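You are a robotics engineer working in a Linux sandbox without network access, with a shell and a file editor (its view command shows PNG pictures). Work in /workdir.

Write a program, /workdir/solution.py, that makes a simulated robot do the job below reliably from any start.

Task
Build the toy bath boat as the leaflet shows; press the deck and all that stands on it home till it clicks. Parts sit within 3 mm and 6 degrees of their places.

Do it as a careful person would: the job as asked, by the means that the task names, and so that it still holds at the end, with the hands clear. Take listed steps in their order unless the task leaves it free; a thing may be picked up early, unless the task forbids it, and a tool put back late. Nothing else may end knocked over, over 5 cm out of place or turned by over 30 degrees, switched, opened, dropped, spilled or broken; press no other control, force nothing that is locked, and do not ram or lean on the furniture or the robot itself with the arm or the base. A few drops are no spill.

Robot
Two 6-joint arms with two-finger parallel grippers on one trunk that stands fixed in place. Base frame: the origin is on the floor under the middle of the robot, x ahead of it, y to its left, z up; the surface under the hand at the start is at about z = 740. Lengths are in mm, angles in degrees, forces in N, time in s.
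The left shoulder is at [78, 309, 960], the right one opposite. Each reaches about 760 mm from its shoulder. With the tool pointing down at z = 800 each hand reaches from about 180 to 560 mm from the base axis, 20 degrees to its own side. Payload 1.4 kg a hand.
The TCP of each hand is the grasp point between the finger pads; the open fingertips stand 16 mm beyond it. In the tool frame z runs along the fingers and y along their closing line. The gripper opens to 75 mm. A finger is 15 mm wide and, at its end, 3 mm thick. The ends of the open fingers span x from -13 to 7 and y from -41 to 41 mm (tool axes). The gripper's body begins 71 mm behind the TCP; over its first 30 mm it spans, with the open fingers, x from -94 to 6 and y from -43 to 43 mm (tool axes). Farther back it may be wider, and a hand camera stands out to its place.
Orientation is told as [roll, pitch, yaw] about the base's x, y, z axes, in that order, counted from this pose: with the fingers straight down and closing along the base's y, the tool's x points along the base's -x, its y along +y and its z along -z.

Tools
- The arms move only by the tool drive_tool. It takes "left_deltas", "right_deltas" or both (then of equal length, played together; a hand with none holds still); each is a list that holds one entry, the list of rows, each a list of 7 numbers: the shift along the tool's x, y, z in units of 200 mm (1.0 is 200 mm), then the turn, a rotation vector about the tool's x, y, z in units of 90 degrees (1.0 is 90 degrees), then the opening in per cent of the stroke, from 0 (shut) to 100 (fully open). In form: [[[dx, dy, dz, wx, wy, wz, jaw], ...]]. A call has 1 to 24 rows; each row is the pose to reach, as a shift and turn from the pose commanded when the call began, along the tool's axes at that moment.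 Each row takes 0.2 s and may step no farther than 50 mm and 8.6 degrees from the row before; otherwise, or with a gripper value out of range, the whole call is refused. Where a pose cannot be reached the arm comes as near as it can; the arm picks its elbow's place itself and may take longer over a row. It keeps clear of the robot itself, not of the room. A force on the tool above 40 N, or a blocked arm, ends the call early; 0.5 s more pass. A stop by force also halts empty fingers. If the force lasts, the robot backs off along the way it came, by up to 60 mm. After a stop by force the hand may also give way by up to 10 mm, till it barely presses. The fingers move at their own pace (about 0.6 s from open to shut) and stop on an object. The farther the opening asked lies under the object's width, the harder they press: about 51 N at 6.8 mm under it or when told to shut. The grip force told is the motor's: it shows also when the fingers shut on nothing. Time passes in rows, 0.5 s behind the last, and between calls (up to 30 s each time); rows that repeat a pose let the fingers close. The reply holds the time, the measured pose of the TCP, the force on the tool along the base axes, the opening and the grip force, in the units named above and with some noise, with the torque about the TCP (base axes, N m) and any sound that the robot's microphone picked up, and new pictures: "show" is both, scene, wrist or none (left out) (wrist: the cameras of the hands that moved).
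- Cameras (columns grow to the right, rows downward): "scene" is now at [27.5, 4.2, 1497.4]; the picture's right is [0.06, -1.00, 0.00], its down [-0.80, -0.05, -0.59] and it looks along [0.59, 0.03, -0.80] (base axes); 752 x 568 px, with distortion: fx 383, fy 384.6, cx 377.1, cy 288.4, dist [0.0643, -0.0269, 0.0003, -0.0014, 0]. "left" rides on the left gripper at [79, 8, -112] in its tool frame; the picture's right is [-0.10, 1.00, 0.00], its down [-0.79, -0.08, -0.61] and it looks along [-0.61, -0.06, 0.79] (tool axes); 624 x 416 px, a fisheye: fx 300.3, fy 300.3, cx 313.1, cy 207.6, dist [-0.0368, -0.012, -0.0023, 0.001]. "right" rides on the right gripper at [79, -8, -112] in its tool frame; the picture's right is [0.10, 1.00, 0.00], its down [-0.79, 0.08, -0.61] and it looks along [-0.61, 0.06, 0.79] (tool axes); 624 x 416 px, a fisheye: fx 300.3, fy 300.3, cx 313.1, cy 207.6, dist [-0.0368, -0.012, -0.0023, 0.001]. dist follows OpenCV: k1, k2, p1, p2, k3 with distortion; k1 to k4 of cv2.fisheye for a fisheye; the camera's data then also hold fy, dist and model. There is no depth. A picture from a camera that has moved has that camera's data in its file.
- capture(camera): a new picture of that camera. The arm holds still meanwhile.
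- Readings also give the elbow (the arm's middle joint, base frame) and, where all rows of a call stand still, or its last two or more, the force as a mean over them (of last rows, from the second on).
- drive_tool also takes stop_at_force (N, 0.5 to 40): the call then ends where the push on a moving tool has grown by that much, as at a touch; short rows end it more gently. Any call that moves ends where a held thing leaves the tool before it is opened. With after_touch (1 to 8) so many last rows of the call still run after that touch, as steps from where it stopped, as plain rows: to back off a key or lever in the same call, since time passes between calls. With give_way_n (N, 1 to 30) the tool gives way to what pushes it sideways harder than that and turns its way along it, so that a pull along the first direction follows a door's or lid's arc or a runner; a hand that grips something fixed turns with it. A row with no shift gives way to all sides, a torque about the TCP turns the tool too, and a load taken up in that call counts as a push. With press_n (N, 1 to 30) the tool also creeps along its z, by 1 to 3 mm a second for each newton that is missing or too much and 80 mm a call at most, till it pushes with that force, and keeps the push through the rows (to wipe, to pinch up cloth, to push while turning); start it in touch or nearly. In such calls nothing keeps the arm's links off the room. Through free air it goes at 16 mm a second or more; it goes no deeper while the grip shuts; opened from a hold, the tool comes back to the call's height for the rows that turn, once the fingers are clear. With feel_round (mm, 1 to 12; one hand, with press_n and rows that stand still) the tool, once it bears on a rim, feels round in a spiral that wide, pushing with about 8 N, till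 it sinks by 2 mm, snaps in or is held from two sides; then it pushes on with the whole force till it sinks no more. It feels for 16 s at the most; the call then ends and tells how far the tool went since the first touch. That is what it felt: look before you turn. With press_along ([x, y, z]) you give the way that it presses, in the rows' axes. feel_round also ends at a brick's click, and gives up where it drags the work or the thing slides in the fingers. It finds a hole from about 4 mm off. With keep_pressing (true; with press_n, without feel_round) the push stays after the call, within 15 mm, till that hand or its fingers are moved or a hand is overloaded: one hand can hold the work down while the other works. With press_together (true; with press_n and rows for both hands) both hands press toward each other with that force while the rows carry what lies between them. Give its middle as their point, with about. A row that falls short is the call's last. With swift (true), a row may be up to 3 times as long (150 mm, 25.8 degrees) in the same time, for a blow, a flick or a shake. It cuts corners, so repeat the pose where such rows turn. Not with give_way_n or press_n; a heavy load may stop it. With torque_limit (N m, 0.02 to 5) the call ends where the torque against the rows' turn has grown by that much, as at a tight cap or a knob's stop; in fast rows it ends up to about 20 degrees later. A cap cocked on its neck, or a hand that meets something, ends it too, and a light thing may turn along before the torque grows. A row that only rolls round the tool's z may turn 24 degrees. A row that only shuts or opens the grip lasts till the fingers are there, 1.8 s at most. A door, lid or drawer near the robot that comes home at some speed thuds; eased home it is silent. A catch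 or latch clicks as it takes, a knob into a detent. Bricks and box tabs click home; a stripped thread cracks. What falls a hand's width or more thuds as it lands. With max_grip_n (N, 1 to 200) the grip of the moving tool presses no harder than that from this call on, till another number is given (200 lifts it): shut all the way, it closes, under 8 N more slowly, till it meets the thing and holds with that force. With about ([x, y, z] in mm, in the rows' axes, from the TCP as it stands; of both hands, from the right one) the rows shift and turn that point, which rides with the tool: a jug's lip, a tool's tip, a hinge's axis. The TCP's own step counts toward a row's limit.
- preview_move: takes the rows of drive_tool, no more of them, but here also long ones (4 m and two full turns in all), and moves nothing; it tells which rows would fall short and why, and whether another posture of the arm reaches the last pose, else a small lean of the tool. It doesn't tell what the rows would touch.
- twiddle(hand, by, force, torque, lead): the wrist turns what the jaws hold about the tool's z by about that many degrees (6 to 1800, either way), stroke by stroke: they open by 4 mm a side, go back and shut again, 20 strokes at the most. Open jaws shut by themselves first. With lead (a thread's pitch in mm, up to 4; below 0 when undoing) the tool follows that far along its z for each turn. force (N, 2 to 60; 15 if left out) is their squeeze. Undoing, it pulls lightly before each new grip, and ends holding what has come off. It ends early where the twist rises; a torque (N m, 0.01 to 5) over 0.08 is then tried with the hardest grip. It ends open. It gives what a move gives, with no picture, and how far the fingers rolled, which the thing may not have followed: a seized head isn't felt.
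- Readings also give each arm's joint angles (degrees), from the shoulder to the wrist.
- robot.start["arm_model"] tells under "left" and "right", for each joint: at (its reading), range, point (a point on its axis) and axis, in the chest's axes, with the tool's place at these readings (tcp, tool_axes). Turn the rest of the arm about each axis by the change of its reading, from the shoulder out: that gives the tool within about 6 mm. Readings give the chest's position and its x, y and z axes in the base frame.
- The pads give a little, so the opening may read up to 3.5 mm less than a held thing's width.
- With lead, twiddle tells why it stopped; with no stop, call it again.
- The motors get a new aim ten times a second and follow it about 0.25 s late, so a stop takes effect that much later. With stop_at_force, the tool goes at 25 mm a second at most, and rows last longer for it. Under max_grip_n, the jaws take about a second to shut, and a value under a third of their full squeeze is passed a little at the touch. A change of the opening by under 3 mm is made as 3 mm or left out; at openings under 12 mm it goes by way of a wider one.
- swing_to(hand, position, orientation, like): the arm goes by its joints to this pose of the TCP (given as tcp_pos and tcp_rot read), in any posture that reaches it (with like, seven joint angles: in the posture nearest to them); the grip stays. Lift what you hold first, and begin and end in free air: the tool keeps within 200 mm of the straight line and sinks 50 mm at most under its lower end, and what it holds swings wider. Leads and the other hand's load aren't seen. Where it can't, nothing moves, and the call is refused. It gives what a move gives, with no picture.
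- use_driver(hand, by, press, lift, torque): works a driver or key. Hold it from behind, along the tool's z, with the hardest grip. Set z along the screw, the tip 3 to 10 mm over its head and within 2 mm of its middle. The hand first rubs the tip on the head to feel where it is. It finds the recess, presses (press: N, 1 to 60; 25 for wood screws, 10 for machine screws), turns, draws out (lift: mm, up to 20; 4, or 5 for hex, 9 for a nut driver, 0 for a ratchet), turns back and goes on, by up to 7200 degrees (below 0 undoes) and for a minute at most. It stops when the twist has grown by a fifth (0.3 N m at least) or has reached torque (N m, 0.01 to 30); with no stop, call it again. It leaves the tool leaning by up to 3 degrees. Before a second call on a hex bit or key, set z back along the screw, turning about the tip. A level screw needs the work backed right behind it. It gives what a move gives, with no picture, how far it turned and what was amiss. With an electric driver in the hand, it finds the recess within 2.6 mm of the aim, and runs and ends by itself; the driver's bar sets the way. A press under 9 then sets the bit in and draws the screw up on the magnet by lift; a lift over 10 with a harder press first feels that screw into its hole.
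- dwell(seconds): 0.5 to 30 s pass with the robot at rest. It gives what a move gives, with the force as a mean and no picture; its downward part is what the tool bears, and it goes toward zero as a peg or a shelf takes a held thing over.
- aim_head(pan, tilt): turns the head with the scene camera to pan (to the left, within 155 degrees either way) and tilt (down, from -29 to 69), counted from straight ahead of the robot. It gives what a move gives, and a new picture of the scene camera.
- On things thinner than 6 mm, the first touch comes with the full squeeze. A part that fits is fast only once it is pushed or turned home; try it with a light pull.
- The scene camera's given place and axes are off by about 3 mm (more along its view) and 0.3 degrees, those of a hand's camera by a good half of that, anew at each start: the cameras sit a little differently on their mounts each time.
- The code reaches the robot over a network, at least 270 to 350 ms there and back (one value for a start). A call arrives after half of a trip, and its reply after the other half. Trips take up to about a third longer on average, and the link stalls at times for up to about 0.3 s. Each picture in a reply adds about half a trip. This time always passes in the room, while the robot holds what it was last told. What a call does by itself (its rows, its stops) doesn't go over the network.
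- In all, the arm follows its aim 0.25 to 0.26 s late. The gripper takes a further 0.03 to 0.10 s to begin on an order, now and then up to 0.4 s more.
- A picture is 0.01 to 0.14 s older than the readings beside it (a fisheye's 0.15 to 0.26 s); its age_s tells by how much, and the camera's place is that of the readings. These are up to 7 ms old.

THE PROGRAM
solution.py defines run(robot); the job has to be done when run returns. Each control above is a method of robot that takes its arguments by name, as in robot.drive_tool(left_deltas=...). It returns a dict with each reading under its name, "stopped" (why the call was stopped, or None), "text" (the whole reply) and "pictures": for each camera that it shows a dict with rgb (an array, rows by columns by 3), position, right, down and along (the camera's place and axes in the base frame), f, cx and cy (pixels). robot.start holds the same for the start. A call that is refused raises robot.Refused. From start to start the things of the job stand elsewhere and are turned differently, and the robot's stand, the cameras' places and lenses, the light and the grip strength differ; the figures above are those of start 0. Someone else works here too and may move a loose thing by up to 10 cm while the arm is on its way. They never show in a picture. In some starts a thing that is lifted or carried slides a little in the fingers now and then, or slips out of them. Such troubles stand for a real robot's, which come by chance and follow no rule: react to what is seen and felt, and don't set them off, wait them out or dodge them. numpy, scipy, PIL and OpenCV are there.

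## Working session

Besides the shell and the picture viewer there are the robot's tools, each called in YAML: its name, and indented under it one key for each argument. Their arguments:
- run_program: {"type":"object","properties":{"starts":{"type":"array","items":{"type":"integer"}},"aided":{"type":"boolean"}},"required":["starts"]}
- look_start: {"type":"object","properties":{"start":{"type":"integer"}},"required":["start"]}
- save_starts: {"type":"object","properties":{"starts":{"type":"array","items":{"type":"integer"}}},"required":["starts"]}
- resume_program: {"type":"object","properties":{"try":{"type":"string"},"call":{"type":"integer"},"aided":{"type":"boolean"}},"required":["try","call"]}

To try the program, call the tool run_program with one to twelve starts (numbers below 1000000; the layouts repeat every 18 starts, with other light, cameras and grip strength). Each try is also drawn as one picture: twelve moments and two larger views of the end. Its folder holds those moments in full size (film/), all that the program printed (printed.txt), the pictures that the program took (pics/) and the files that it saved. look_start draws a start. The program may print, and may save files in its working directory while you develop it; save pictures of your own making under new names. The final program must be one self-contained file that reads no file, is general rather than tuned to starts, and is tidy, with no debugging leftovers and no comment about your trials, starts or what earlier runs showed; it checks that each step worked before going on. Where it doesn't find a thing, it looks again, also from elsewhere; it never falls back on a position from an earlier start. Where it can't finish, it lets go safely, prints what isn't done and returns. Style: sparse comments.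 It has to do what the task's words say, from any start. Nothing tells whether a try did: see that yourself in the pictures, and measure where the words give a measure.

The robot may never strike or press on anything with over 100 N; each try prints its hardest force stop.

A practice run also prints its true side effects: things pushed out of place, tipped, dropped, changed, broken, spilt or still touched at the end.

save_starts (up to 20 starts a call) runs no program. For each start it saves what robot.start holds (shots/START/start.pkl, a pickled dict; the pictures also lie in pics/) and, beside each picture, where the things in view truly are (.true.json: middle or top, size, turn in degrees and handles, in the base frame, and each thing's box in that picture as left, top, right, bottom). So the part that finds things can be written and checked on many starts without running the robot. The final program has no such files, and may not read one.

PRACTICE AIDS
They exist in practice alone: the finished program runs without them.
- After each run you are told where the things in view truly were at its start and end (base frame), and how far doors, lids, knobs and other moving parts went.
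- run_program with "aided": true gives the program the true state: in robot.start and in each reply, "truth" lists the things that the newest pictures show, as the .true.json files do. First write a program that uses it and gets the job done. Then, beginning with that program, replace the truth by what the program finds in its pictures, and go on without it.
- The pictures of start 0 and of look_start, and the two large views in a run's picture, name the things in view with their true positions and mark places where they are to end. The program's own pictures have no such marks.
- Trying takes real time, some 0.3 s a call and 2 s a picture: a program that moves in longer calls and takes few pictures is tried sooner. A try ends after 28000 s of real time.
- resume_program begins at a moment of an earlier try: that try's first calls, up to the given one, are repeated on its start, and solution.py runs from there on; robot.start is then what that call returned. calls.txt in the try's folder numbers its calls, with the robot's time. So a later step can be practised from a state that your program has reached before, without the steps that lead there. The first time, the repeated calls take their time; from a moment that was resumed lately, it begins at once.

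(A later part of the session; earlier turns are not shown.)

run_program:
  starts: [1,4,5,6,7,9,12,13,14,15,16,17]
  aided: true

```text
start 1: the program ran to its end; ended at 2048 s after 1258 calls; force stops 0; side effects: none; picture: runs/018_start1/film.png
truly, at the start (base frame, mm): red boat hull middle [486.0, -91.0, 760.0], turned 161.0 degrees; steel ballast block middle [687.0, 366.0, 749.0], turned 53.0 degrees; green paddle axle middle [660.0, 251.0, 765.0], turned 125.0 degrees; orange life ring middle [469.0, 201.0, 744.0], turned -143.0 degrees; orange life ring middle [629.0, -4.0, 744.0], turned 171.0 degrees; beige boat deck middle [716.0, 26.0, 757.0], turned 103.0 degrees; black bollard middle [461.0, 269.0, 748.0], turned 23.0 degrees; black bollard middle [570.0, 92.0, 748.0], turned -86.0 degrees; white cabin middle [699.0, -150.0, 758.0], turned 160.0 degrees; blue wheelhouse middle [416.0, -308.0, 753.0], turned -113.0 degrees; red roof middle [485.0, -331.0, 749.0], turned -110.0 degrees; green beacon middle [429.0, -391.0, 749.0], turned 4.0 degrees; white mast middle [634.0, -293.0, 795.0], turned -71.0 degrees; blue pennant middle [367.0, -397.0, 744.0], turned 69.0 degrees; yellow smokestack middle [547.0, 37.0, 749.0], turned -41.0 degrees; yellow smokestack middle [552.0, -356.0, 749.0], turned 71.0 degrees
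truly, at the end (base frame, mm): red boat hull middle [325.0, -2.0, 760.0], turned -180.0 degrees; green paddle axle middle [339.0, -2.0, 769.0], turned 0.0 degrees; orange life ring middle [404.0, -2.0, 800.0], turned -104.0 degrees; beige boat deck middle [325.0, -2.0, 790.0], turned -180.0 degrees; black bollard middle [283.0, 14.0, 794.0], turned 124.0 degrees; black bollard middle [283.0, -18.0, 794.0], turned -59.0 degrees; white cabin middle [342.0, -2.0, 804.0], turned 180.0 degrees; blue wheelhouse middle [318.0, -2.0, 830.0], turned 180.0 degrees; red roof middle [318.0, -2.0, 850.0], turned 179.0 degrees; green beacon middle [318.0, -2.0, 860.0], turned 105.0 degrees; white mast middle [253.0, -2.0, 831.0], turned -16.0 degrees; blue pennant middle [267.0, -2.0, 877.0], turned -180.0 degrees; yellow smokestack middle [370.0, -2.0, 834.0], turned -166.0 degrees; yellow smokestack middle [346.0, -2.0, 834.0], turned -168.0 degrees
Setback: the right arm stopped: stopped in row 7 (right hand): the held thing left the tool; the commanded pose is now the measured one
Setback: the cabin is not where it was
The boat is built.

start 4: the program ran to its end; ended at 251 s after 113 calls; force stops 0; side effects: none; picture: runs/018_start4/film.png
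truly, at the start (base frame, mm): red boat hull middle [549.0, 84.0, 760.0], turned -91.0 degrees; steel ballast block middle [415.0, 5.0, 749.0], turned 28.0 degrees; green paddle axle middle [426.0, 514.0, 765.0], turned -62.0 degrees; orange life ring middle [341.0, 194.0, 744.0], turned -147.0 degrees; orange life ring middle [372.0, 330.0, 744.0], turned -131.0 degrees; beige boat deck middle [722.0, 280.0, 757.0], turned -21.0 degrees; black bollard middle [454.0, 146.0, 748.0], turned -129.0 degrees; black bollard middle [673.0, 161.0, 748.0], turned -158.0 degrees; white cabin middle [307.0, -13.0, 758.0], turned 28.0 degrees; blue wheelhouse middle [688.0, 21.0, 753.0], turned 3.0 degrees; red roof middle [390.0, -135.0, 749.0], turned 121.0 degrees; green beacon middle [593.0, -222.0, 749.0], turned 105.0 degrees; white mast middle [577.0, -86.0, 795.0], turned -53.0 degrees; blue pennant middle [675.0, -179.0, 744.0], turned 25.0 degrees; yellow smokestack middle [568.0, -282.0, 749.0], turned -56.0 degrees; yellow smokestack middle [381.0, -308.0, 749.0], turned -165.0 degrees
truly, at the end (base frame, mm): red boat hull middle [316.0, -1.0, 770.0], turned 179.0 degrees; steel ballast block middle [414.0, 5.0, 749.0], turned 28.0 degrees; green paddle axle middle [426.0, 514.0, 765.0], turned -62.0 degrees; orange life ring middle [341.0, 194.0, 744.0], turned -147.0 degrees; orange life ring middle [372.0, 330.0, 744.0], turned -131.0 degrees; beige boat deck middle [722.0, 280.0, 757.0], turned -21.0 degrees; black bollard middle [454.0, 146.0, 748.0], turned -129.0 degrees; black bollard middle [673.0, 161.0, 748.0], turned -158.0 degrees; white cabin middle [464.0, 277.0, 758.0], turned 90.0 degrees; blue wheelhouse middle [688.0, 21.0, 753.0], turned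 3.0 degrees; red roof middle [390.0, -135.0, 749.0], turned 121.0 degrees; green beacon middle [593.0, -222.0, 749.0], turned 105.0 degrees; white mast middle [577.0, -86.0, 795.0], turned -53.0 degrees; blue pennant middle [675.0, -179.0, 744.0], turned 25.0 degrees; yellow smokestack middle [568.0, -282.0, 749.0], turned -56.0 degrees; yellow smokestack middle [381.0, -308.0, 749.0], turned -165.0 degrees
Setback: the cabin is not where it was
Setback: the hull is not where it seemed
Setback: the ballast is not where it seemed
Setback: the ballast is not where it seemed
Setback: the ballast is not where it seemed
Setback: the ballast is not where it seemed
Setback: the ballast is not where it seemed
Setback: the ballast is not where it seemed
Not fitted: ballast, axle, deck, port bollard, starboard bollard, lower ring, upper ring, cabin, aft stack, fore stack, wheelhouse, roof, beacon, mast, pennant

start 5: the program ran to its end; ended at 1896 s after 1175 calls; force stops 0; side effects: none; picture: runs/018_start5/film.png
truly, at the start (base frame, mm): red boat hull middle [675.0, -60.0, 760.0], turned -48.0 degrees; steel ballast block middle [509.0, -48.0, 749.0], turned -10.0 degrees; green paddle axle middle [378.0, 288.0, 765.0], turned 15.0 degrees; orange life ring middle [525.0, 152.0, 744.0], turned -10.0 degrees; orange life ring middle [554.0, 225.0, 744.0], turned 102.0 degrees; beige boat deck middle [412.0, -9.0, 757.0], turned -93.0 degrees; black bollard middle [468.0, 159.0, 748.0], turned -146.0 degrees; black bollard middle [563.0, 67.0, 748.0], turned 133.0 degrees; white cabin middle [426.0, -235.0, 758.0], turned -151.0 degrees; blue wheelhouse middle [445.0, -397.0, 753.0], turned -69.0 degrees; red roof middle [496.0, -110.0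, 749.0], turned -68.0 degrees; green beacon middle [534.0, -253.0, 749.0], turned 53.0 degrees; white mast middle [688.0, -269.0, 795.0], turned -101.0 degrees; blue pennant middle [528.0, -434.0, 744.0], turned -10.0 degrees; yellow smokestack middle [613.0, -195.0, 749.0], turned -40.0 degrees; yellow smokestack middle [523.0, -338.0, 749.0], turned 86.0 degrees
truly, at the end (base frame, mm): red boat hull middle [319.0, -7.0, 760.0], turned 177.0 degrees; green paddle axle middle [334.0, -8.0, 769.0], turned -2.0 degrees; orange life ring middle [398.0, -10.0, 791.0], turned 145.0 degrees; orange life ring middle [398.0, -10.0, 800.0], turned 53.0 degrees; beige boat deck middle [319.0, -7.0, 790.0], turned 177.0 degrees; black bollard middle [277.0, -21.0, 794.0], turned -34.0 degrees; black bollard middle [278.0, 11.0, 794.0], turned -44.0 degrees; white cabin middle [336.0, -7.0, 804.0], turned 177.0 degrees; blue wheelhouse middle [312.0, -6.0, 830.0], turned 177.0 degrees; red roof middle [312.0, -6.0, 850.0], turned -2.0 degrees; green beacon middle [312.0, -6.0, 860.0], turned 145.0 degrees; white mast middle [248.0, -3.0, 831.0], turned -77.0 degrees; blue pennant middle [261.0, -4.0, 877.0], turned 177.0 degrees; yellow smokestack middle [364.0, -9.0, 834.0], turned -165.0 degrees; yellow smokestack middle [340.0, -8.0, 834.0], turned -175.0 degrees
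Setback: the hull is not where it was
The boat is built.

start 6: the program ran to its end; ended at 2092 s after 1242 calls; force stops 0; side effects: none; picture: runs/018_start6/film.png
truly, at the start (base frame, mm): red boat hull middle [314.0, -145.0, 760.0], turned 87.0 degrees; steel ballast block middle [563.0, 158.0, 749.0], turned -163.0 degrees; green paddle axle middle [609.0, 321.0, 765.0], turned 77.0 degrees; orange life ring middle [458.0, 78.0, 744.0], turned -24.0 degrees; orange life ring middle [657.0, -8.0, 744.0], turned -71.0 degrees; beige boat deck middle [564.0, -57.0, 757.0], turned -104.0 degrees; black bollard middle [323.0, 321.0, 748.0], turned 122.0 degrees; black bollard middle [430.0, -29.0, 748.0], turned 21.0 degrees; white cabin middle [301.0, -375.0, 758.0], turned -93.0 degrees; blue wheelhouse middle [658.0, -133.0, 753.0], turned 73.0 degrees; red roof middle [381.0, -41.0, 749.0], turned 4.0 degrees; green beacon middle [275.0, -292.0, 749.0], turned 157.0 degrees; white mast middle [621.0, -234.0, 795.0], turned -81.0 degrees; blue pennant middle [499.0, -334.0, 744.0], turned 160.0 degrees; yellow smokestack middle [393.0, -271.0, 749.0], turned 45.0 degrees; yellow smokestack middle [628.0, -400.0, 749.0], turned 21.0 degrees
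truly, at the end (base frame, mm): red boat hull middle [327.0, -1.0, 760.0], turned 178.0 degrees; green paddle axle middle [341.0, -2.0, 769.0], turned 179.0 degrees; orange life ring middle [406.0, -3.0, 800.0], turned 3.0 degrees; beige boat deck middle [327.0, -1.0, 790.0], turned 178.0 degrees; black bollard middle [286.0, 16.0, 794.0], turned 113.0 degrees; black bollard middle [285.0, -16.0, 794.0], turned -157.0 degrees; white cabin middle [344.0, -2.0, 804.0], turned 178.0 degrees; blue wheelhouse middle [320.0, -1.0, 830.0], turned 178.0 degrees; red roof middle [320.0, -1.0, 850.0], turned -2.0 degrees; green beacon middle [320.0, -1.0, 860.0], turned 108.0 degrees; white mast middle [255.0, 1.0, 831.0], turned -75.0 degrees; blue pennant middle [269.0, 1.0, 877.0], turned 178.0 degrees; yellow smokestack middle [372.0, -3.0, 834.0], turned -176.0 degrees; yellow smokestack middle [348.0, -2.0, 834.0], turned 154.0 degrees
The boat is built.

start 7: the program ran to its end; ended at 1860 s after 1131 calls; force stops 0; side effects: none; picture: runs/018_start7/film.png
truly, at the start (base frame, mm): red boat hull middle [520.0, -193.0, 760.0], turned -1.0 degrees; steel ballast block middle [296.0, 35.0, 749.0], turned -89.0 degrees; green paddle axle middle [289.0, 329.0, 765.0], turned -7.0 degrees; orange life ring middle [598.0, 59.0, 744.0], turned -140.0 degrees; orange life ring middle [400.0, -24.0, 744.0], turned -145.0 degrees; beige boat deck middle [566.0, -51.0, 757.0], turned -161.0 degrees; black bollard middle [402.0, 85.0, 748.0], turned 17.0 degrees; black bollard middle [534.0, 76.0, 748.0], turned 84.0 degrees; white cabin middle [331.0, -243.0, 758.0], turned -32.0 degrees; blue wheelhouse middle [330.0, -43.0, 753.0],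 turned 87.0 degrees; red roof middle [316.0, -408.0, 749.0], turned -117.0 degrees; green beacon middle [440.0, -528.0, 749.0], turned -44.0 degrees; white mast middle [594.0, -312.0, 795.0], turned -93.0 degrees; blue pennant middle [526.0, -370.0, 744.0], turned 173.0 degrees; yellow smokestack middle [350.0, -484.0, 749.0], turned -55.0 degrees; yellow smokestack middle [437.0, -279.0, 749.0], turned 99.0 degrees
truly, at the end (base frame, mm): red boat hull middle [321.0, -4.0, 760.0], turned 180.0 degrees; green paddle axle middle [336.0, -5.0, 769.0], turned 180.0 degrees; orange life ring middle [400.0, -4.0, 800.0], turned 31.0 degrees; beige boat deck middle [321.0, -4.0, 790.0], turned 180.0 degrees; black bollard middle [280.0, -20.0, 794.0], turned 141.0 degrees; black bollard middle [280.0, 12.0, 794.0], turned -148.0 degrees; white cabin middle [339.0, -4.0, 804.0], turned -180.0 degrees; blue wheelhouse middle [315.0, -4.0, 830.0], turned -180.0 degrees; red roof middle [315.0, -4.0, 850.0], turned -179.0 degrees; green beacon middle [315.0, -4.0, 860.0], turned 72.0 degrees; white mast middle [250.0, -4.0, 831.0], turned 30.0 degrees; blue pennant middle [263.0, -4.0, 877.0], turned 180.0 degrees; yellow smokestack middle [343.0, -4.0, 834.0], turned 162.0 degrees; yellow smokestack middle [367.0, -4.0, 834.0], turned -171.0 degrees
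Setback: the axle is not where it was
The boat is built.

start 9: the program ran to its end; ended at 1889 s after 1119 calls; force stops 0; side effects: none; picture: runs/018_start9/film.png
truly, at the start (base frame, mm): red boat hull middle [622.0, 48.0, 760.0], turned 83.0 degrees; steel ballast block middle [542.0, 261.0, 749.0], turned -41.0 degrees; green paddle axle middle [438.0, 240.0, 765.0], turned -123.0 degrees; orange life ring middle [483.0, 378.0, 744.0], turned -89.0 degrees; orange life ring middle [242.0, 147.0, 744.0], turned 144.0 degrees; beige boat deck middle [508.0, 30.0, 757.0], turned -81.0 degrees; black bollard middle [351.0, 145.0, 748.0], turned -78.0 degrees; black bollard middle [255.0, 292.0, 748.0], turned -147.0 degrees; white cabin middle [257.0, 0.0, 758.0], turned 157.0 degrees; blue wheelhouse middle [378.0, 42.0, 753.0], turned 47.0 degrees; red roof middle [237.0, -107.0, 749.0], turned -107.0 degrees; green beacon middle [731.0, -286.0, 749.0], turned 74.0 degrees; white mast middle [506.0, -168.0, 795.0], turned -73.0 degrees; blue pennant middle [418.0, -303.0, 744.0], turned 58.0 degrees; yellow smokestack middle [348.0, -65.0, 749.0], turned 160.0 degrees; yellow smokestack middle [406.0, -10.0, 749.0], turned 11.0 degrees
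truly, at the end (base frame, mm): red boat hull middle [319.0, 2.0, 760.0], turned -179.0 degrees; green paddle axle middle [335.0, 1.0, 769.0], turned -179.0 degrees; orange life ring middle [398.0, 4.0, 800.0], turned 45.0 degrees; beige boat deck middle [319.0, 2.0, 790.0], turned -179.0 degrees; black bollard middle [278.0, -15.0, 794.0], turned 38.0 degrees; black bollard middle [278.0, 17.0, 794.0], turned 165.0 degrees; white cabin middle [337.0, 2.0, 804.0], turned -179.0 degrees; blue wheelhouse middle [313.0, 2.0, 830.0], turned -180.0 degrees; red roof middle [313.0, 2.0, 850.0], turned -179.0 degrees; green beacon middle [313.0, 2.0, 860.0], turned -128.0 degrees; white mast middle [248.0, 1.0, 831.0], turned -178.0 degrees; blue pennant middle [262.0, 1.0, 877.0], turned -178.0 degrees; yellow smokestack middle [365.0, 3.0, 834.0], turned -95.0 degrees; yellow smokestack middle [341.0, 2.0, 834.0], turned 179.0 degrees
The boat is built.

start 12: the program ran to its end; ended at 2171 s after 1370 calls; force stops 0; side effects: none; picture: runs/018_start12/film.png
truly, at the start (base frame, mm): red boat hull middle [406.0, 270.0, 760.0], turned 40.0 degrees; steel ballast block middle [478.0, 575.0, 749.0], turned -33.0 degrees; green paddle axle middle [632.0, 677.0, 765.0], turned 149.0 degrees; orange life ring middle [613.0, 423.0, 744.0], turned 101.0 degrees; orange life ring middle [623.0, 486.0, 744.0], turned 107.0 degrees; beige boat deck middle [603.0, 274.0, 757.0], turned 85.0 degrees; black bollard middle [415.0, 463.0, 748.0], turned 17.0 degrees; black bollard middle [487.0, 409.0, 748.0], turned 124.0 degrees; white cabin middle [708.0, 213.0, 758.0], turned -95.0 degrees; blue wheelhouse middle [535.0, -159.0, 753.0],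 turned 33.0 degrees; red roof middle [505.0, 19.0, 749.0], turned -14.0 degrees; green beacon middle [524.0, 85.0, 749.0], turned 100.0 degrees; white mast middle [678.0, 56.0, 795.0], turned -99.0 degrees; blue pennant middle [476.0, -157.0, 744.0], turned 117.0 degrees; yellow smokestack middle [564.0, 121.0, 749.0], turned -4.0 degrees; yellow smokestack middle [328.0, 106.0, 749.0], turned -144.0 degrees
truly, at the end (base frame, mm): red boat hull middle [320.0, 8.0, 760.0], turned -176.0 degrees; green paddle axle middle [334.0, 10.0, 769.0], turned 5.0 degrees; orange life ring middle [399.0, 13.0, 800.0], turned -94.0 degrees; beige boat deck middle [320.0, 8.0, 790.0], turned -176.0 degrees; black bollard middle [278.0, 21.0, 794.0], turned 89.0 degrees; black bollard middle [280.0, -11.0, 794.0], turned -44.0 degrees; white cabin middle [338.0, 9.0, 804.0], turned -176.0 degrees; blue wheelhouse middle [314.0, 7.0, 830.0], turned -176.0 degrees; red roof middle [314.0, 7.0, 850.0], turned 4.0 degrees; green beacon middle [314.0, 7.0, 860.0], turned -126.0 degrees; white mast middle [249.0, 3.0, 831.0], turned -44.0 degrees; blue pennant middle [263.0, 4.0, 877.0], turned -176.0 degrees; yellow smokestack middle [342.0, 9.0, 834.0], turned -106.0 degrees; yellow smokestack middle [366.0, 11.0, 834.0], turned 148.0 degrees
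Setback: the hull is not where it was
The boat is built.

start 13: the program ran to its end; ended at 1907 s after 1134 calls; force stops 0; side effects: none; picture: runs/018_start13/film.png
truly, at the start (base frame, mm): red boat hull middle [425.0, -68.0, 760.0], turned -90.0 degrees; steel ballast block middle [416.0, 95.0, 749.0], turned 146.0 degrees; green paddle axle middle [505.0, 184.0, 765.0], turned -85.0 degrees; orange life ring middle [392.0, 255.0, 744.0], turned 131.0 degrees; orange life ring middle [293.0, -77.0, 744.0], turned 90.0 degrees; beige boat deck middle [500.0, -53.0, 757.0], turned -90.0 degrees; black bollard middle [341.0, 402.0, 748.0], turned -159.0 degrees; black bollard middle [318.0, 58.0, 748.0], turned 10.0 degrees; white cabin middle [278.0, -171.0, 758.0], turned -98.0 degrees; blue wheelhouse middle [383.0, -210.0, 753.0], turned 12.0 degrees; red roof middle [590.0, -452.0, 749.0], turned -86.0 degrees; green beacon middle [215.0, -129.0, 749.0], turned 130.0 degrees; white mast middle [498.0, -296.0, 795.0], turned -77.0 degrees; blue pennant middle [616.0, -80.0, 744.0], turned -51.0 degrees; yellow smokestack middle [586.0, 67.0, 749.0], turned -49.0 degrees; yellow smokestack middle [399.0, -317.0, 749.0], turned -147.0 degrees
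truly, at the end (base frame, mm): red boat hull middle [333.0, 7.0, 760.0], turned -178.0 degrees; green paddle axle middle [347.0, 7.0, 769.0], turned -178.0 degrees; orange life ring middle [413.0, 10.0, 800.0], turned -76.0 degrees; beige boat deck middle [333.0, 7.0, 790.0], turned -178.0 degrees; black bollard middle [291.0, 21.0, 794.0], turned -132.0 degrees; black bollard middle [292.0, -11.0, 794.0], turned 109.0 degrees; white cabin middle [351.0, 7.0, 804.0], turned -178.0 degrees; blue wheelhouse middle [327.0, 6.0, 830.0], turned -178.0 degrees; red roof middle [327.0, 6.0, 850.0], turned 2.0 degrees; green beacon middle [327.0, 6.0, 860.0], turned 41.0 degrees; white mast middle [262.0, 4.0, 831.0], turned 9.0 degrees; blue pennant middle [275.0, 5.0, 877.0], turned -178.0 degrees; yellow smokestack middle [379.0, 8.0, 834.0], turned -180.0 degrees; yellow smokestack middle [355.0, 7.0, 834.0], turned -8.0 degrees; peg board middle [506.0, -335.0, 750.0], turned -77.0 degrees
Setback: the ballast is not where it seemed
The boat is built.

start 14: the program ran to its end; ended at 1810 s after 1142 calls; force stops 0; side effects: none; picture: runs/018_start14/film.png
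truly, at the start (base frame, mm): red boat hull middle [360.0, 239.0, 760.0], turned -157.0 degrees; steel ballast block middle [630.0, 216.0, 749.0], turned 119.0 degrees; green paddle axle middle [601.0, 491.0, 765.0], turned 132.0 degrees; orange life ring middle [482.0, 450.0, 744.0], turned 22.0 degrees; orange life ring middle [404.0, 394.0, 744.0], turned 32.0 degrees; beige boat deck middle [529.0, 194.0, 757.0], turned 97.0 degrees; black bollard middle [632.0, 357.0, 748.0], turned 163.0 degrees; black bollard middle [586.0, 414.0, 748.0], turned -137.0 degrees; white cabin middle [356.0, -97.0, 758.0], turned 123.0 degrees; blue wheelhouse middle [501.0, -253.0, 753.0], turned -155.0 degrees; red roof middle [447.0, -165.0, 749.0], turned -62.0 degrees; green beacon middle [401.0, 22.0, 749.0], turned 136.0 degrees; white mast middle [528.0, -51.0, 795.0], turned -91.0 degrees; blue pennant middle [625.0, 31.0, 744.0], turned 134.0 degrees; yellow smokestack middle [657.0, -182.0, 749.0], turned -93.0 degrees; yellow smokestack middle [303.0, -175.0, 749.0], turned -173.0 degrees
truly, at the end (base frame, mm): red boat hull middle [326.0, -1.0, 760.0], turned -179.0 degrees; green paddle axle middle [341.0, -1.0, 769.0], turned 1.0 degrees; orange life ring middle [405.0, 1.0, 800.0], turned 139.0 degrees; beige boat deck middle [326.0, -1.0, 790.0], turned -179.0 degrees; black bollard middle [285.0, -18.0, 794.0], turned -69.0 degrees; black bollard middle [284.0, 14.0, 794.0], turned -47.0 degrees; white cabin middle [344.0, -1.0, 804.0], turned -179.0 degrees; blue wheelhouse middle [320.0, -1.0, 830.0], turned -179.0 degrees; red roof middle [320.0, -1.0, 850.0], turned 2.0 degrees; green beacon middle [320.0, -1.0, 860.0], turned -89.0 degrees;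 white mast middle [255.0, -3.0, 831.0], turned -13.0 degrees; blue pennant middle [269.0, -2.0, 877.0], turned -179.0 degrees; yellow smokestack middle [348.0, 0.0, 834.0], turned 152.0 degrees; yellow smokestack middle [372.0, 0.0, 834.0], turned -161.0 degrees
The boat is built.

start 15: the program ran to its end; ended at 2320 s after 1364 calls; force stops 0; side effects: none; picture: runs/018_start15/film.png
truly, at the start (base frame, mm): red boat hull middle [469.0, 124.0, 760.0], turned 93.0 degrees; steel ballast block middle [716.0, 209.0, 749.0], turned 105.0 degrees; green paddle axle middle [680.0, 477.0, 765.0], turned 81.0 degrees; orange life ring middle [571.0, 238.0, 744.0], turned 25.0 degrees; orange life ring middle [284.0, 322.0, 744.0], turned -19.0 degrees; beige boat deck middle [612.0, 17.0, 757.0], turned 98.0 degrees; black bollard middle [547.0, 368.0, 748.0], turned 135.0 degrees; black bollard middle [542.0, 287.0, 748.0], turned -159.0 degrees; white cabin middle [526.0, -333.0, 758.0], turned -129.0 degrees; blue wheelhouse middle [697.0, -19.0, 753.0], turned 40.0 degrees; red roof middle [767.0, -115.0, 749.0], turned 68.0 degrees; green beacon middle [404.0, -25.0, 749.0], turned 35.0 degrees; white mast middle [593.0, -160.0, 795.0], turned -93.0 degrees; blue pennant middle [332.0, -236.0, 744.0], turned -65.0 degrees; yellow smokestack middle [671.0, -256.0, 749.0], turned -78.0 degrees; yellow smokestack middle [347.0, 31.0, 749.0], turned -167.0 degrees
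truly, at the end (base frame, mm): red boat hull middle [318.0, 14.0, 760.0], turned 179.0 degrees; green paddle axle middle [333.0, 12.0, 769.0], turned -1.0 degrees; orange life ring middle [397.0, 13.0, 800.0], turned 177.0 degrees; beige boat deck middle [318.0, 14.0, 790.0], turned 179.0 degrees; black bollard middle [277.0, 31.0, 794.0], turned 25.0 degrees; black bollard middle [276.0, -1.0, 794.0], turned -58.0 degrees; white cabin middle [336.0, 13.0, 804.0], turned 178.0 degrees; blue wheelhouse middle [312.0, 14.0, 830.0], turned 178.0 degrees; red roof middle [312.0, 14.0, 850.0], turned 178.0 degrees; green beacon middle [312.0, 14.0, 860.0], turned 90.0 degrees; white mast middle [247.0, 15.0, 831.0], turned -75.0 degrees; blue pennant middle [260.0, 15.0, 877.0], turned 180.0 degrees; yellow smokestack middle [340.0, 13.0, 834.0], turned 171.0 degrees; yellow smokestack middle [364.0, 13.0, 834.0], turned -133.0 degrees
The boat is built.

start 16: the program ran to its end; ended at 1983 s after 1175 calls; force stops 0; side effects: none; picture: runs/018_start16/film.png
truly, at the start (base frame, mm): red boat hull middle [325.0, -160.0, 760.0], turned -173.0 degrees; steel ballast block middle [575.0, 248.0, 749.0], turned 6.0 degrees; green paddle axle middle [404.0, 377.0, 765.0], turned 19.0 degrees; orange life ring middle [290.0, 177.0, 744.0], turned -161.0 degrees; orange life ring middle [405.0, 257.0, 744.0], turned 144.0 degrees; beige boat deck middle [483.0, 34.0, 757.0], turned -157.0 degrees; black bollard middle [303.0, 282.0, 748.0], turned 63.0 degrees; black bollard middle [346.0, 186.0, 748.0], turned 95.0 degrees; white cabin middle [303.0, 42.0, 758.0], turned -108.0 degrees; blue wheelhouse middle [631.0, -240.0, 753.0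], turned -80.0 degrees; red roof middle [608.0, -103.0, 749.0], turned -98.0 degrees; green beacon middle [500.0, -91.0, 749.0], turned 76.0 degrees; white mast middle [550.0, -190.0, 795.0], turned -90.0 degrees; blue pennant middle [440.0, -296.0, 744.0], turned 56.0 degrees; yellow smokestack middle [211.0, -264.0, 749.0], turned -40.0 degrees; yellow smokestack middle [297.0, -69.0, 749.0], turned -136.0 degrees
truly, at the end (base frame, mm): red boat hull middle [317.0, -10.0, 760.0], turned 177.0 degrees; green paddle axle middle [332.0, -12.0, 769.0], turned 178.0 degrees; orange life ring middle [397.0, -14.0, 800.0], turned -74.0 degrees; beige boat deck middle [317.0, -10.0, 790.0], turned 177.0 degrees; black bollard middle [277.0, 7.0, 794.0], turned 70.0 degrees; black bollard middle [275.0, -25.0, 794.0], turned 173.0 degrees; white cabin middle [335.0, -11.0, 804.0], turned 177.0 degrees; blue wheelhouse middle [311.0, -10.0, 830.0], turned 177.0 degrees; red roof middle [311.0, -10.0, 850.0], turned 177.0 degrees; green beacon middle [311.0, -10.0, 860.0], turned -44.0 degrees; white mast middle [246.0, -7.0, 831.0], turned -5.0 degrees; blue pennant middle [260.0, -8.0, 877.0], turned 177.0 degrees; yellow smokestack middle [339.0, -11.0, 834.0], turned -174.0 degrees; yellow smokestack middle [363.0, -13.0, 834.0], turned 164.0 degrees
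Setback: the deck is not where it was
The boat is built.

start 17: the program ran to its end; ended at 526 s after 226 calls; force stops 0; side effects: none; picture: runs/018_start17/film.png
truly, at the start (base frame, mm): red boat hull middle [392.0, 263.0, 760.0], turned 36.0 degrees; steel ballast block middle [234.0, 662.0, 749.0], turned 60.0 degrees; green paddle axle middle [269.0, 506.0, 765.0], turned 161.0 degrees; orange life ring middle [641.0, 387.0, 744.0], turned 15.0 degrees; orange life ring middle [351.0, 612.0, 744.0], turned 144.0 degrees; beige boat deck middle [542.0, 290.0, 757.0], turned -93.0 degrees; black bollard middle [632.0, 432.0, 748.0], turned -166.0 degrees; black bollard middle [496.0, 544.0, 748.0], turned 27.0 degrees; white cabin middle [270.0, -125.0, 758.0], turned 164.0 degrees; blue wheelhouse middle [436.0, 15.0, 753.0], turned 66.0 degrees; red roof middle [371.0, 132.0, 749.0], turned -52.0 degrees; green beacon middle [681.0, -76.0, 749.0], turned -95.0 degrees; white mast middle [623.0, 90.0, 795.0], turned -112.0 degrees; blue pennant middle [607.0, 272.0, 744.0], turned 91.0 degrees; yellow smokestack middle [489.0, -107.0, 749.0], turned -85.0 degrees; yellow smokestack middle [252.0, 8.0, 749.0], turned -178.0 degrees
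truly, at the end (base frame, mm): red boat hull middle [328.0, 2.0, 760.0], turned -180.0 degrees; steel ballast block middle [234.0, 662.0, 749.0], turned 60.0 degrees; green paddle axle middle [269.0, 506.0, 765.0], turned 161.0 degrees; orange life ring middle [641.0, 387.0, 744.0], turned 15.0 degrees; orange life ring middle [351.0, 612.0, 744.0], turned 144.0 degrees; beige boat deck middle [542.0, 290.0, 757.0], turned -93.0 degrees; black bollard middle [632.0, 432.0, 748.0], turned -166.0 degrees; black bollard middle [496.0, 544.0, 748.0], turned 27.0 degrees; white cabin middle [270.0, -125.0, 758.0], turned 164.0 degrees; blue wheelhouse middle [471.0, 121.0, 756.0], turned -120.0 degrees; red roof middle [371.0, 132.0, 749.0], turned -52.0 degrees; green beacon middle [681.0, -76.0, 749.0], turned -95.0 degrees; white mast middle [623.0, 90.0, 795.0], turned -112.0 degrees; blue pennant middle [607.0, 272.0, 744.0], turned 91.0 degrees; yellow smokestack middle [489.0, -107.0, 749.0], turned -85.0 degrees; yellow smokestack middle [392.0, -236.0, 749.0], turned 30.0 degrees
Setback: the ballast is not where it seemed
Setback: the ballast is not where it seemed
Setback: the ballast is not where it seemed
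Setback: the ballast is not where it seemed
Setback: the ballast is not where it seemed
Setback: the ballast is not where it seemed
Not fitted: ballast, axle, deck, port bollard, starboard bollard, lower ring, upper ring, cabin, aft stack, fore stack, wheelhouse, roof, beacon, mast, pennant
```

```bash
cd /workdir; python dev/stats.py 018 | cut -c1-170; head -42 runs/018_start4/log.txt | cut -c1-200
```

```text
start1 axle8x2 deck18x2 boll12 boll12 cabi18 stac18 stac24 whee24 roof12 beac12 mast18 penn12 picks 33 
     MOVED deck by 44 call 241 to [676.  44. 757.] tilt 0 
     !! call 260 stopped in row 7 (right hand): the held thing left the tool; the commanded pose is now the measure 
     the right arm stopped: stopped in row 7 (right hand): the held thing l 
     MOVED bollard by 32 call 461 to [282.  13. 794.] tilt 0 
     MOVED bollard by 32 call 461 to [282. -19. 794.] tilt 0 
     MOVED bollard by 32 call 464 to [282.  13. 794.] tilt 0 
     MOVED bollard by 32 call 464 to [282. -19. 794.] tilt 0 
     MOVED bollard by 32 call 470 to [282.  13. 794.] tilt 0 
     MOVED bollard by 32 call 470 to [282. -19. 794.] tilt 0 
     MOVED bollard by 32 call 475 to [282.  13. 794.] tilt 0 
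     MOVED bollard by 32 call 475 to [282. -19. 794.] tilt 0 
     MOVED bollard by 32 call 479 to [282.  13. 794.] tilt 0 
     MOVED bollard by 32 call 479 to [282. -19. 794.] tilt 0 
     MOVED bollard by 32 call 506 to [282.  13. 794.] tilt 0
start4  picks 3 
     the cabin is not where it was 
     the hull is not where it seemed 
     the ballast is not where it seemed x6 
     Not fitted: ballast, axle, deck, port bollard, starboard bollard, lowe
start5 ball8x2 axle8x2 deck24x2 boll18 boll12 cabi18x2 stac18 stac24 whee24 roof18 beac18 mast18 penn12 picks 29 
     the hull is not where it was 
     MOVED bollard by 32 call 452 to [278. -20. 794.] tilt 0 
     MOVED bollard by 32 call 452 to [279.  12. 794.] tilt 0 
     MOVED bollard by 32 call 455 to [278. -20. 794.] tilt 0 
     MOVED bollard by 32 call 455 to [279.  12. 794.] tilt 0 
     MOVED bollard by 32 call 462 to [278. -20. 794.] tilt 0 
     MOVED bollard by 32 call 462 to [279.  12. 794.] tilt 0 
     MOVED bollard by 32 call 467 to [278. -20. 794.] tilt 0 
     MOVED bollard by 32 call 467 to [279.  12. 794.] tilt 0 
     MOVED bollard by 32 call 471 to [278. -20. 794.] tilt 0 
     MOVED bollard by 32 call 471 to [279.  12. 794.] tilt 0 
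     MOVED bollard by 31 call 487 to [280. -19. 794.] tilt 0 
     MOVED bollard by 32 call 487 to [280.  13. 794.] tilt 0 
     MOVED bollard by 32 call 490 to [280. -19. 794.] tilt 0
start6 axle8x2 deck18x2 boll18 boll18 cabi24 stac18 stac18 whee30 roof35x2 mast18 penn12 picks 29 
     MOVED bollard by 32 call 460 to [288.  16. 794.] tilt 0 
     MOVED bollard by 32 call 460 to [287. -16. 794.] tilt 0 
     MOVED bollard by 32 call 463 to [288.  16. 794.] tilt 0 
     MOVED bollard by 32 call 463 to [287. -16. 794.] tilt 0 
     MOVED bollard by 32 call 472 to [288.  16. 794.] tilt 0 
     MOVED bollard by 32 call 472 to [287. -16. 794.] tilt 0 
     MOVED bollard by 32 call 476 to [288.  16. 794.] tilt 0 
     MOVED bollard by 32 call 476 to [287. -16. 794.] tilt 0 
     MOVED bollard by 32 call 481 to [288.  16. 794.] tilt 0 
     MOVED bollard by 32 call 481 to [287. -16. 794.] tilt 0 
     MOVED bollard by 32 call 505 to [288.  16. 794.] tilt 0 
     MOVED bollard by 32 call 505 to [287. -16. 794.] tilt 0 
     MOVED bollard by 32 call 508 to [288.  16. 794.] tilt 0 
     MOVED bollard by 32 call 508 to [287. -16. 794.] tilt 0
start7 axle8x2 deck24x2 boll18 boll18 cabi24 stac30 stac18 whee24 roof30 beac18 mast24 picks 28 
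     MOVED ring by 190 call 80 to [598.  59. 744.] tilt 0 
     MOVED ring by 190 call 80 to [468. 197. 744.] tilt 0 
     MOVED ring by 190 call 82 to [598.  59. 744.] tilt 0 
     MOVED ring by 190 call 82 to [468. 197. 744.] tilt 0 
     MOVED ring by 190 call 88 to [598.  59. 744.] tilt 0 
     MOVED ring by 190 call 88 to [468. 197. 744.] tilt 0 
     MOVED ring by 190 call 92 to [598.  59. 744.] tilt 0 
     MOVED ring by 190 call 92 to [468. 197. 744.] tilt 0 
     MOVED ring by 190 call 103 to [598.  59. 744.] tilt 0 
     MOVED ring by 190 call 103 to [468. 197. 744.] tilt 0 
     MOVED ring by 190 call 106 to [598.  59. 744.] tilt 0 
     MOVED ring by 190 call 106 to [468. 197. 744.] tilt 0 
     MOVED ring by 190 call 110 to [598.  59. 744.] tilt 0 
     MOVED ring by 190 call 110 to [468. 197. 744.] tilt 0
start9 axle8x2 deck24x2 boll18 boll12 cabi18 stac24 stac24 whee24 roof18 beac12 mast24 penn12 picks 28 
     MOVED stack by 80 call 108 to [ 342. -121.  749.] tilt 90 
     MOVED stack by 80 call 108 to [ 422. -119.  749.] tilt 90 
     MOVED stack by 80 call 111 to [ 342. -121.  749.] tilt 90 
     MOVED stack by 80 call 111 to [ 422. -119.  749.] tilt 90 
     MOVED stack by 80 call 117 to [ 342. -121.  749.] tilt 90 
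     MOVED stack by 80 call 117 to [ 422. -119.  749.] tilt 90 
     MOVED stack by 80 call 122 to [ 342. -121.  749.] tilt 90 
     MOVED stack by 80 call 122 to [ 422. -119.  749.] tilt 90 
     MOVED stack by 80 call 134 to [ 342. -121.  749.] tilt 90 
     MOVED stack by 80 call 134 to [ 422. -119.  749.] tilt 90 
     MOVED stack by 80 call 137 to [ 342. -121.  749.] tilt 90 
     MOVED stack by 80 call 137 to [ 422. -119.  749.] tilt 90 
     MOVED stack by 80 call 141 to [ 342. -121.  749.] tilt 90 
     MOVED stack by 80 call 141 to [ 422. -119.  749.] tilt 90
start12 axle8x2 deck12x4 boll12 cabi24 stac24 stac24 whee24 roof12 mast24 picks 35 
     the hull is not where it was 
     MOVED axle by 32 call 146 to [605. 660. 765.] tilt 0 
     MOVED bollard by 32 call 528 to [282.  14. 794.] tilt 0 
     MOVED bollard by 32 call 528 to [283. -18. 794.] tilt 0 
     MOVED bollard by 32 call 531 to [282.  14. 794.] tilt 0 
     MOVED bollard by 32 call 531 to [283. -18. 794.] tilt 0 
     MOVED bollard by 32 call 537 to [282.  14. 794.] tilt 0 
     MOVED bollard by 32 call 537 to [283. -18. 794.] tilt 0 
     MOVED bollard by 32 call 540 to [282.  14. 794.] tilt 0 
     MOVED bollard by 32 call 540 to [283. -18. 794.] tilt 0 
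     MOVED bollard by 32 call 552 to [282.  14. 794.] tilt 0 
     MOVED bollard by 32 call 552 to [283. -18. 794.] tilt 0 
     MOVED bollard by 32 call 554 to [282.  14. 794.] tilt 0 
     MOVED bollard by 32 call 554 to [283. -18. 794.] tilt 0
start13 ball8x2 axle8x2 deck24x2 boll12 cabi30 stac18 stac18 roof18 beac12 mast24 picks 27 
     the ballast is not where it seemed 
     MOVED bollard by 32 call 412 to [286.  21. 794.] tilt 0 
     MOVED bollard by 32 call 412 to [286. -11. 794.] tilt 0 
     MOVED bollard by 32 call 415 to [286.  21. 794.] tilt 0 
     MOVED bollard by 32 call 415 to [286. -11. 794.] tilt 0 
     MOVED bollard by 32 call 422 to [286.  21. 794.] tilt 0 
     MOVED bollard by 32 call 422 to [286. -11. 794.] tilt 0 
     MOVED bollard by 32 call 426 to [286.  21. 794.] tilt 0 
     MOVED bollard by 32 call 426 to [286. -11. 794.] tilt 0 
     MOVED bollard by 32 call 430 to [286.  21. 794.] tilt 0 
     MOVED bollard by 32 call 430 to [286. -11. 794.] tilt 0 
     MOVED bollard by 32 call 460 to [289.  21. 794.] tilt 0 
     MOVED bollard by 32 call 460 to [290. -11. 794.] tilt 0 
     MOVED bollard by 32 call 463 to [289.  21. 794.] tilt 0
start14 axle8x3 deck24x2 boll12 boll12 cabi18 stac18 stac18 whee30 roof18 beac18 mast24 penn18 picks 28 
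     MOVED bollard by 32 call 493 to [286. -16. 794.] tilt 0 
     MOVED bollard by 32 call 493 to [285.  16. 794.] tilt 0 
     MOVED bollard by 32 call 497 to [286. -16. 794.] tilt 0 
     MOVED bollard by 32 call 497 to [285.  16. 794.] tilt 0 
     MOVED bollard by 32 call 503 to [286. -16. 794.] tilt 0 
     MOVED bollard by 32 call 503 to [285.  16. 794.] tilt 0 
     MOVED bollard by 32 call 508 to [286. -16. 794.] tilt 0 
     MOVED bollard by 32 call 508 to [285.  16. 794.] tilt 0 
     MOVED bollard by 32 call 513 to [286. -16. 794.] tilt 0 
     MOVED bollard by 32 call 513 to [285.  16. 794.] tilt 0 
     MOVED bollard by 32 call 539 to [286. -16. 794.] tilt 0 
     MOVED bollard by 32 call 539 to [285.  16. 794.] tilt 0 
     MOVED bollard by 32 call 542 to [286. -16. 794.] tilt 0 
     MOVED bollard by 32 call 542 to [285.  16. 794.] tilt 0
start15 axle8x2 deck24x2 boll12 boll12 cabi18 stac18 stac18 whee12 roof24 beac12 mast24 penn12 picks 31 
     MOVED bollard by 32 call 481 to [286.  25. 794.] tilt 0 
     MOVED bollard by 32 call 481 to [284.  -7. 794.] tilt 0 
     MOVED bollard by 32 call 484 to [286.  25. 794.] tilt 0 
     MOVED bollard by 32 call 484 to [284.  -7. 794.] tilt 0 
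     MOVED bollard by 32 call 489 to [286.  25. 794.] tilt 0 
     MOVED bollard by 32 call 489 to [284.  -7. 794.] tilt 0 
     MOVED bollard by 32 call 493 to [286.  25. 794.] tilt 0 
     MOVED bollard by 32 call 493 to [284.  -7. 794.] tilt 0 
     MOVED bollard by 32 call 499 to [286.  25. 794.] tilt 0 
     MOVED bollard by 32 call 499 to [284.  -7. 794.] tilt 0 
     MOVED bollard by 32 call 522 to [285.  25. 794.] tilt 0 
     MOVED bollard by 32 call 522 to [284.  -7. 794.] tilt 0 
     MOVED bollard by 32 call 525 to [285.  25. 794.] tilt 0 
     MOVED bollard by 32 call 525 to [284.  -7. 794.] tilt 0
start16 axle8x2 deck12x2 cabi24 stac18 stac12 whee24 roof30 mast30 penn12 picks 28 
     the deck is not where it was 
     MOVED bollard by 32 call 435 to [285.  10. 794.] tilt 0 
     MOVED bollard by 32 call 435 to [283. -22. 794.] tilt 0 
     MOVED bollard by 32 call 438 to [285.  10. 794.] tilt 0 
     MOVED bollard by 32 call 438 to [283. -22. 794.] tilt 0 
     MOVED bollard by 32 call 444 to [285.  10. 794.] tilt 0 
     MOVED bollard by 32 call 444 to [283. -22. 794.] tilt 0 
     MOVED bollard by 32 call 448 to [285.  10. 794.] tilt 0 
     MOVED bollard by 32 call 448 to [283. -22. 794.] tilt 0 
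     MOVED bollard by 32 call 453 to [285.  10. 794.] tilt 0 
     MOVED bollard by 32 call 453 to [283. -22. 794.] tilt 0 
     MOVED bollard by 32 call 477 to [283.  10. 794.] tilt 0 
     MOVED bollard by 32 call 477 to [282. -22. 794.] tilt 0 
     MOVED bollard by 32 call 480 to [283.  10. 794.] tilt 0
start17  picks 4 
     MOVED stack by 161 call 56 to [ 489. -107.  749.] tilt 90 
     MOVED stack by 161 call 56 to [ 392. -236.  749.] tilt 90 
     MOVED stack by 161 call 59 to [ 489. -107.  749.] tilt 90 
     MOVED stack by 161 call 59 to [ 392. -236.  749.] tilt 90 
     MOVED stack by 161 call 71 to [ 489. -107.  749.] tilt 90 
     MOVED stack by 161 call 71 to [ 392. -236.  749.] tilt 90 
     MOVED stack by 161 call 74 to [ 489. -107.  749.] tilt 90 
     MOVED stack by 161 call 74 to [ 392. -236.  749.] tilt 90 
     MOVED stack by 161 call 85 to [ 489. -107.  749.] tilt 90 
     MOVED stack by 161 call 85 to [ 392. -236.  749.] tilt 90 
     MOVED stack by 161 call 88 to [ 489. -107.  749.] tilt 90 
     MOVED stack by 161 call 88 to [ 392. -236.  749.] tilt 90 
     MOVED stack by 161 call 90 to [ 489. -107.  749.] tilt 90 
     MOVED stack by 161 call 90 to [ 392. -236.  749.] tilt 90
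  look 8 scene  
  found 8 hull [556.4  84.6 760. ] up [0. 0. 1.] support 0.83  true-est [-7.4 -0.6  0. ] tilt 0 yaw -91.0/-91
  found 8 deck [731.3 281.4 756.8] up [0. 0. 1.] support 0.99  true-est [-9.3 -1.4  0.2] tilt 0 yaw -21.0/-21
  found 8 board [ 608.3 -118.3  750. ] up [0. 0. 1.] support 0.91 
  found 8 mast [583.9 -87.3 794.8] up [-0. -0.  1.] support 0.95  true-est [-6.9  1.3  0.2] tilt 0 yaw -53.0/127
  found 8 cabin [311.9 -12.3 758. ] up [-0.  0.  1.] support 0.77  true-est [-4.9 -0.7 -0. ] tilt 0 yaw 28.0/27
  found 8 axle [434.3 515.6 765.2] up [ 0. -0.  1.] support 0.72  true-est [-8.3 -1.6 -0.2] tilt 0 yaw -62.0/118
  found 8 wheelhouse [687.9  20.7 756. ] up [-0.  0. -1.] support 0.76  true-est [ 0.1  0.3 -3. ] tilt 90 yaw 3.0/-172
  found 8 roof [ 396.9 -135.9  749.5] up [0. 0. 1.] support 1.0  true-est [-6.9  0.9 -0.5] tilt 0 yaw 121.0/120
  found 8 stack [ 574.  -283.2  748.9] up [ 1.   0.1 -0. ] support 0.89  true-est [-6.   1.2  0.1] tilt 90 yaw -56.0/34
  found 8 stack [ 381.3 -309.9  748.9] up [ 1.   0.1 -0. ] support 0.66  true-est [-0.3  1.9  0.1] tilt 90 yaw -165.0/-76
  found 8 ring [379.5 331.7 744.5] up [0. 0. 1.] support 0.77  true-est [-7.5 -1.7 -0.5] tilt 0 yaw -131.0/-2
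  found 8 ring [348.3 195.8 744.5] up [-0.  0.  1.] support 0.89  true-est [-7.3 -1.8 -0.5] tilt 0 yaw -147.0/2
  found 8 pennant [ 681.1 -181.4  743.8] up [0.2 1.  0. ] support 0.74  true-est [-6.1  2.4  0.2] tilt 90 yaw 25.0/19
  found 8 beacon [ 601.2 -223.4  748.9] up [0. 0. 1.] support 1.0  true-est [-8.2  1.4  0.1] tilt 0 yaw 105.0/-10
  found 8 bollard [461.7 147.5 748. ] up [0. 0. 1.] support 1.0  true-est [-7.7 -1.5  0. ] tilt 0 yaw -129.0/-6
  found 8 bollard [681.7 162.1 748. ] up [0. 0. 1.] support 1.0  true-est [-8.7 -1.1  0. ] tilt 0 yaw -158.0/-10
  found 8 ballast [395.1 497.3 749. ] up [-0. -0.  1.] support 0.46  true-est [  19.9 -492.3    0. ] tilt 0 yaw 28.0/119
  look 9 hand ball=0.3 
  look 11 hand hull=0.8 ball=0.2 boll=0.0 
  look 12 hand  
  look 15 hand hull=0.9 
  look 17 scene hull=0.8 ball=0.5 
INSPECT cabin call 17 [311.3 -12.5 758. ]
  look 20 hand hull=1.0 
  rivals cabin ['0.90/4.80/0', '0.90/1.03/180', '0.89/1.00/180']
  found 20 cabin [311.1 -12.8 758. ] up [-0.  0.  1.] support 0.92  true-est [-4.1 -0.2 -0. ] tilt 0 yaw 28.0/28
PICK cabin call 20 t=63.2 left at[311.1 -12.8 758. ] z-axis[ 0.3  0.2 -0.9] q[ 54.  40. 100.  37. 110.  81.] hold(0, 0, 22) pad(0.0, 0.0, 5.5) open 52.0 -> [ 270. -160.  740.] up[0. 0. 1.] q[ 64.  56.
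  look 25 hand hull=0.9 cabi=0.0 
PRINT Setback: the cabin is not where it was
  look 29 scene hull=0.8 cabi=0.0 
  found 29 cabin [366.2  51.7 758. ] up [-0. -0.  1.] support 0.84  true-est [-5.2 -0.7 -0. ] tilt 0 yaw 29.0/28
INSPECT cabin call 29 [366.2  51.7 758. ]
  look 32 hand hull=0.9 
  rivals cabin ['0.82/7.98/0', '0.80/1.00/180', '0.80/1.00/180']
  found 32 cabin [366.4  52.4 758.1] up [0. 0. 1.] support 0.87  true-est [-5.4 -1.4 -0.1] tilt 0 yaw 29.0/28
PICK cabin call 32 t=101.5 left at[366.4  52.4 758.1] z-axis[ 0.  0. -1.] q[33. 44. 94. 42. 90. 62.] hold(0, 0, 22) pad(0.0, 0.0, 5.5) open 52.0 -> [470. 280. 740.] up[0. 0. 1.] q[-3. 44. 94. 42. 90. 
  look 34 hand hull=0.9 ball=0.1 
  settle 36 miss 1.1
  look 37 hand hull=0.9 ball=0.2 
  settle 43 miss 0.5
  look 46 hand hull=1.0 ball=0.2 cabi*=0.7  held [ 0.4  0.1 -0.  -0.   0.1  0.1] sd[0.2 0.2 0.3 0.4 0.4 0.2] true-est [-5.4 -0.9 -0.6] tilt 0 yaw 29.0/28
```

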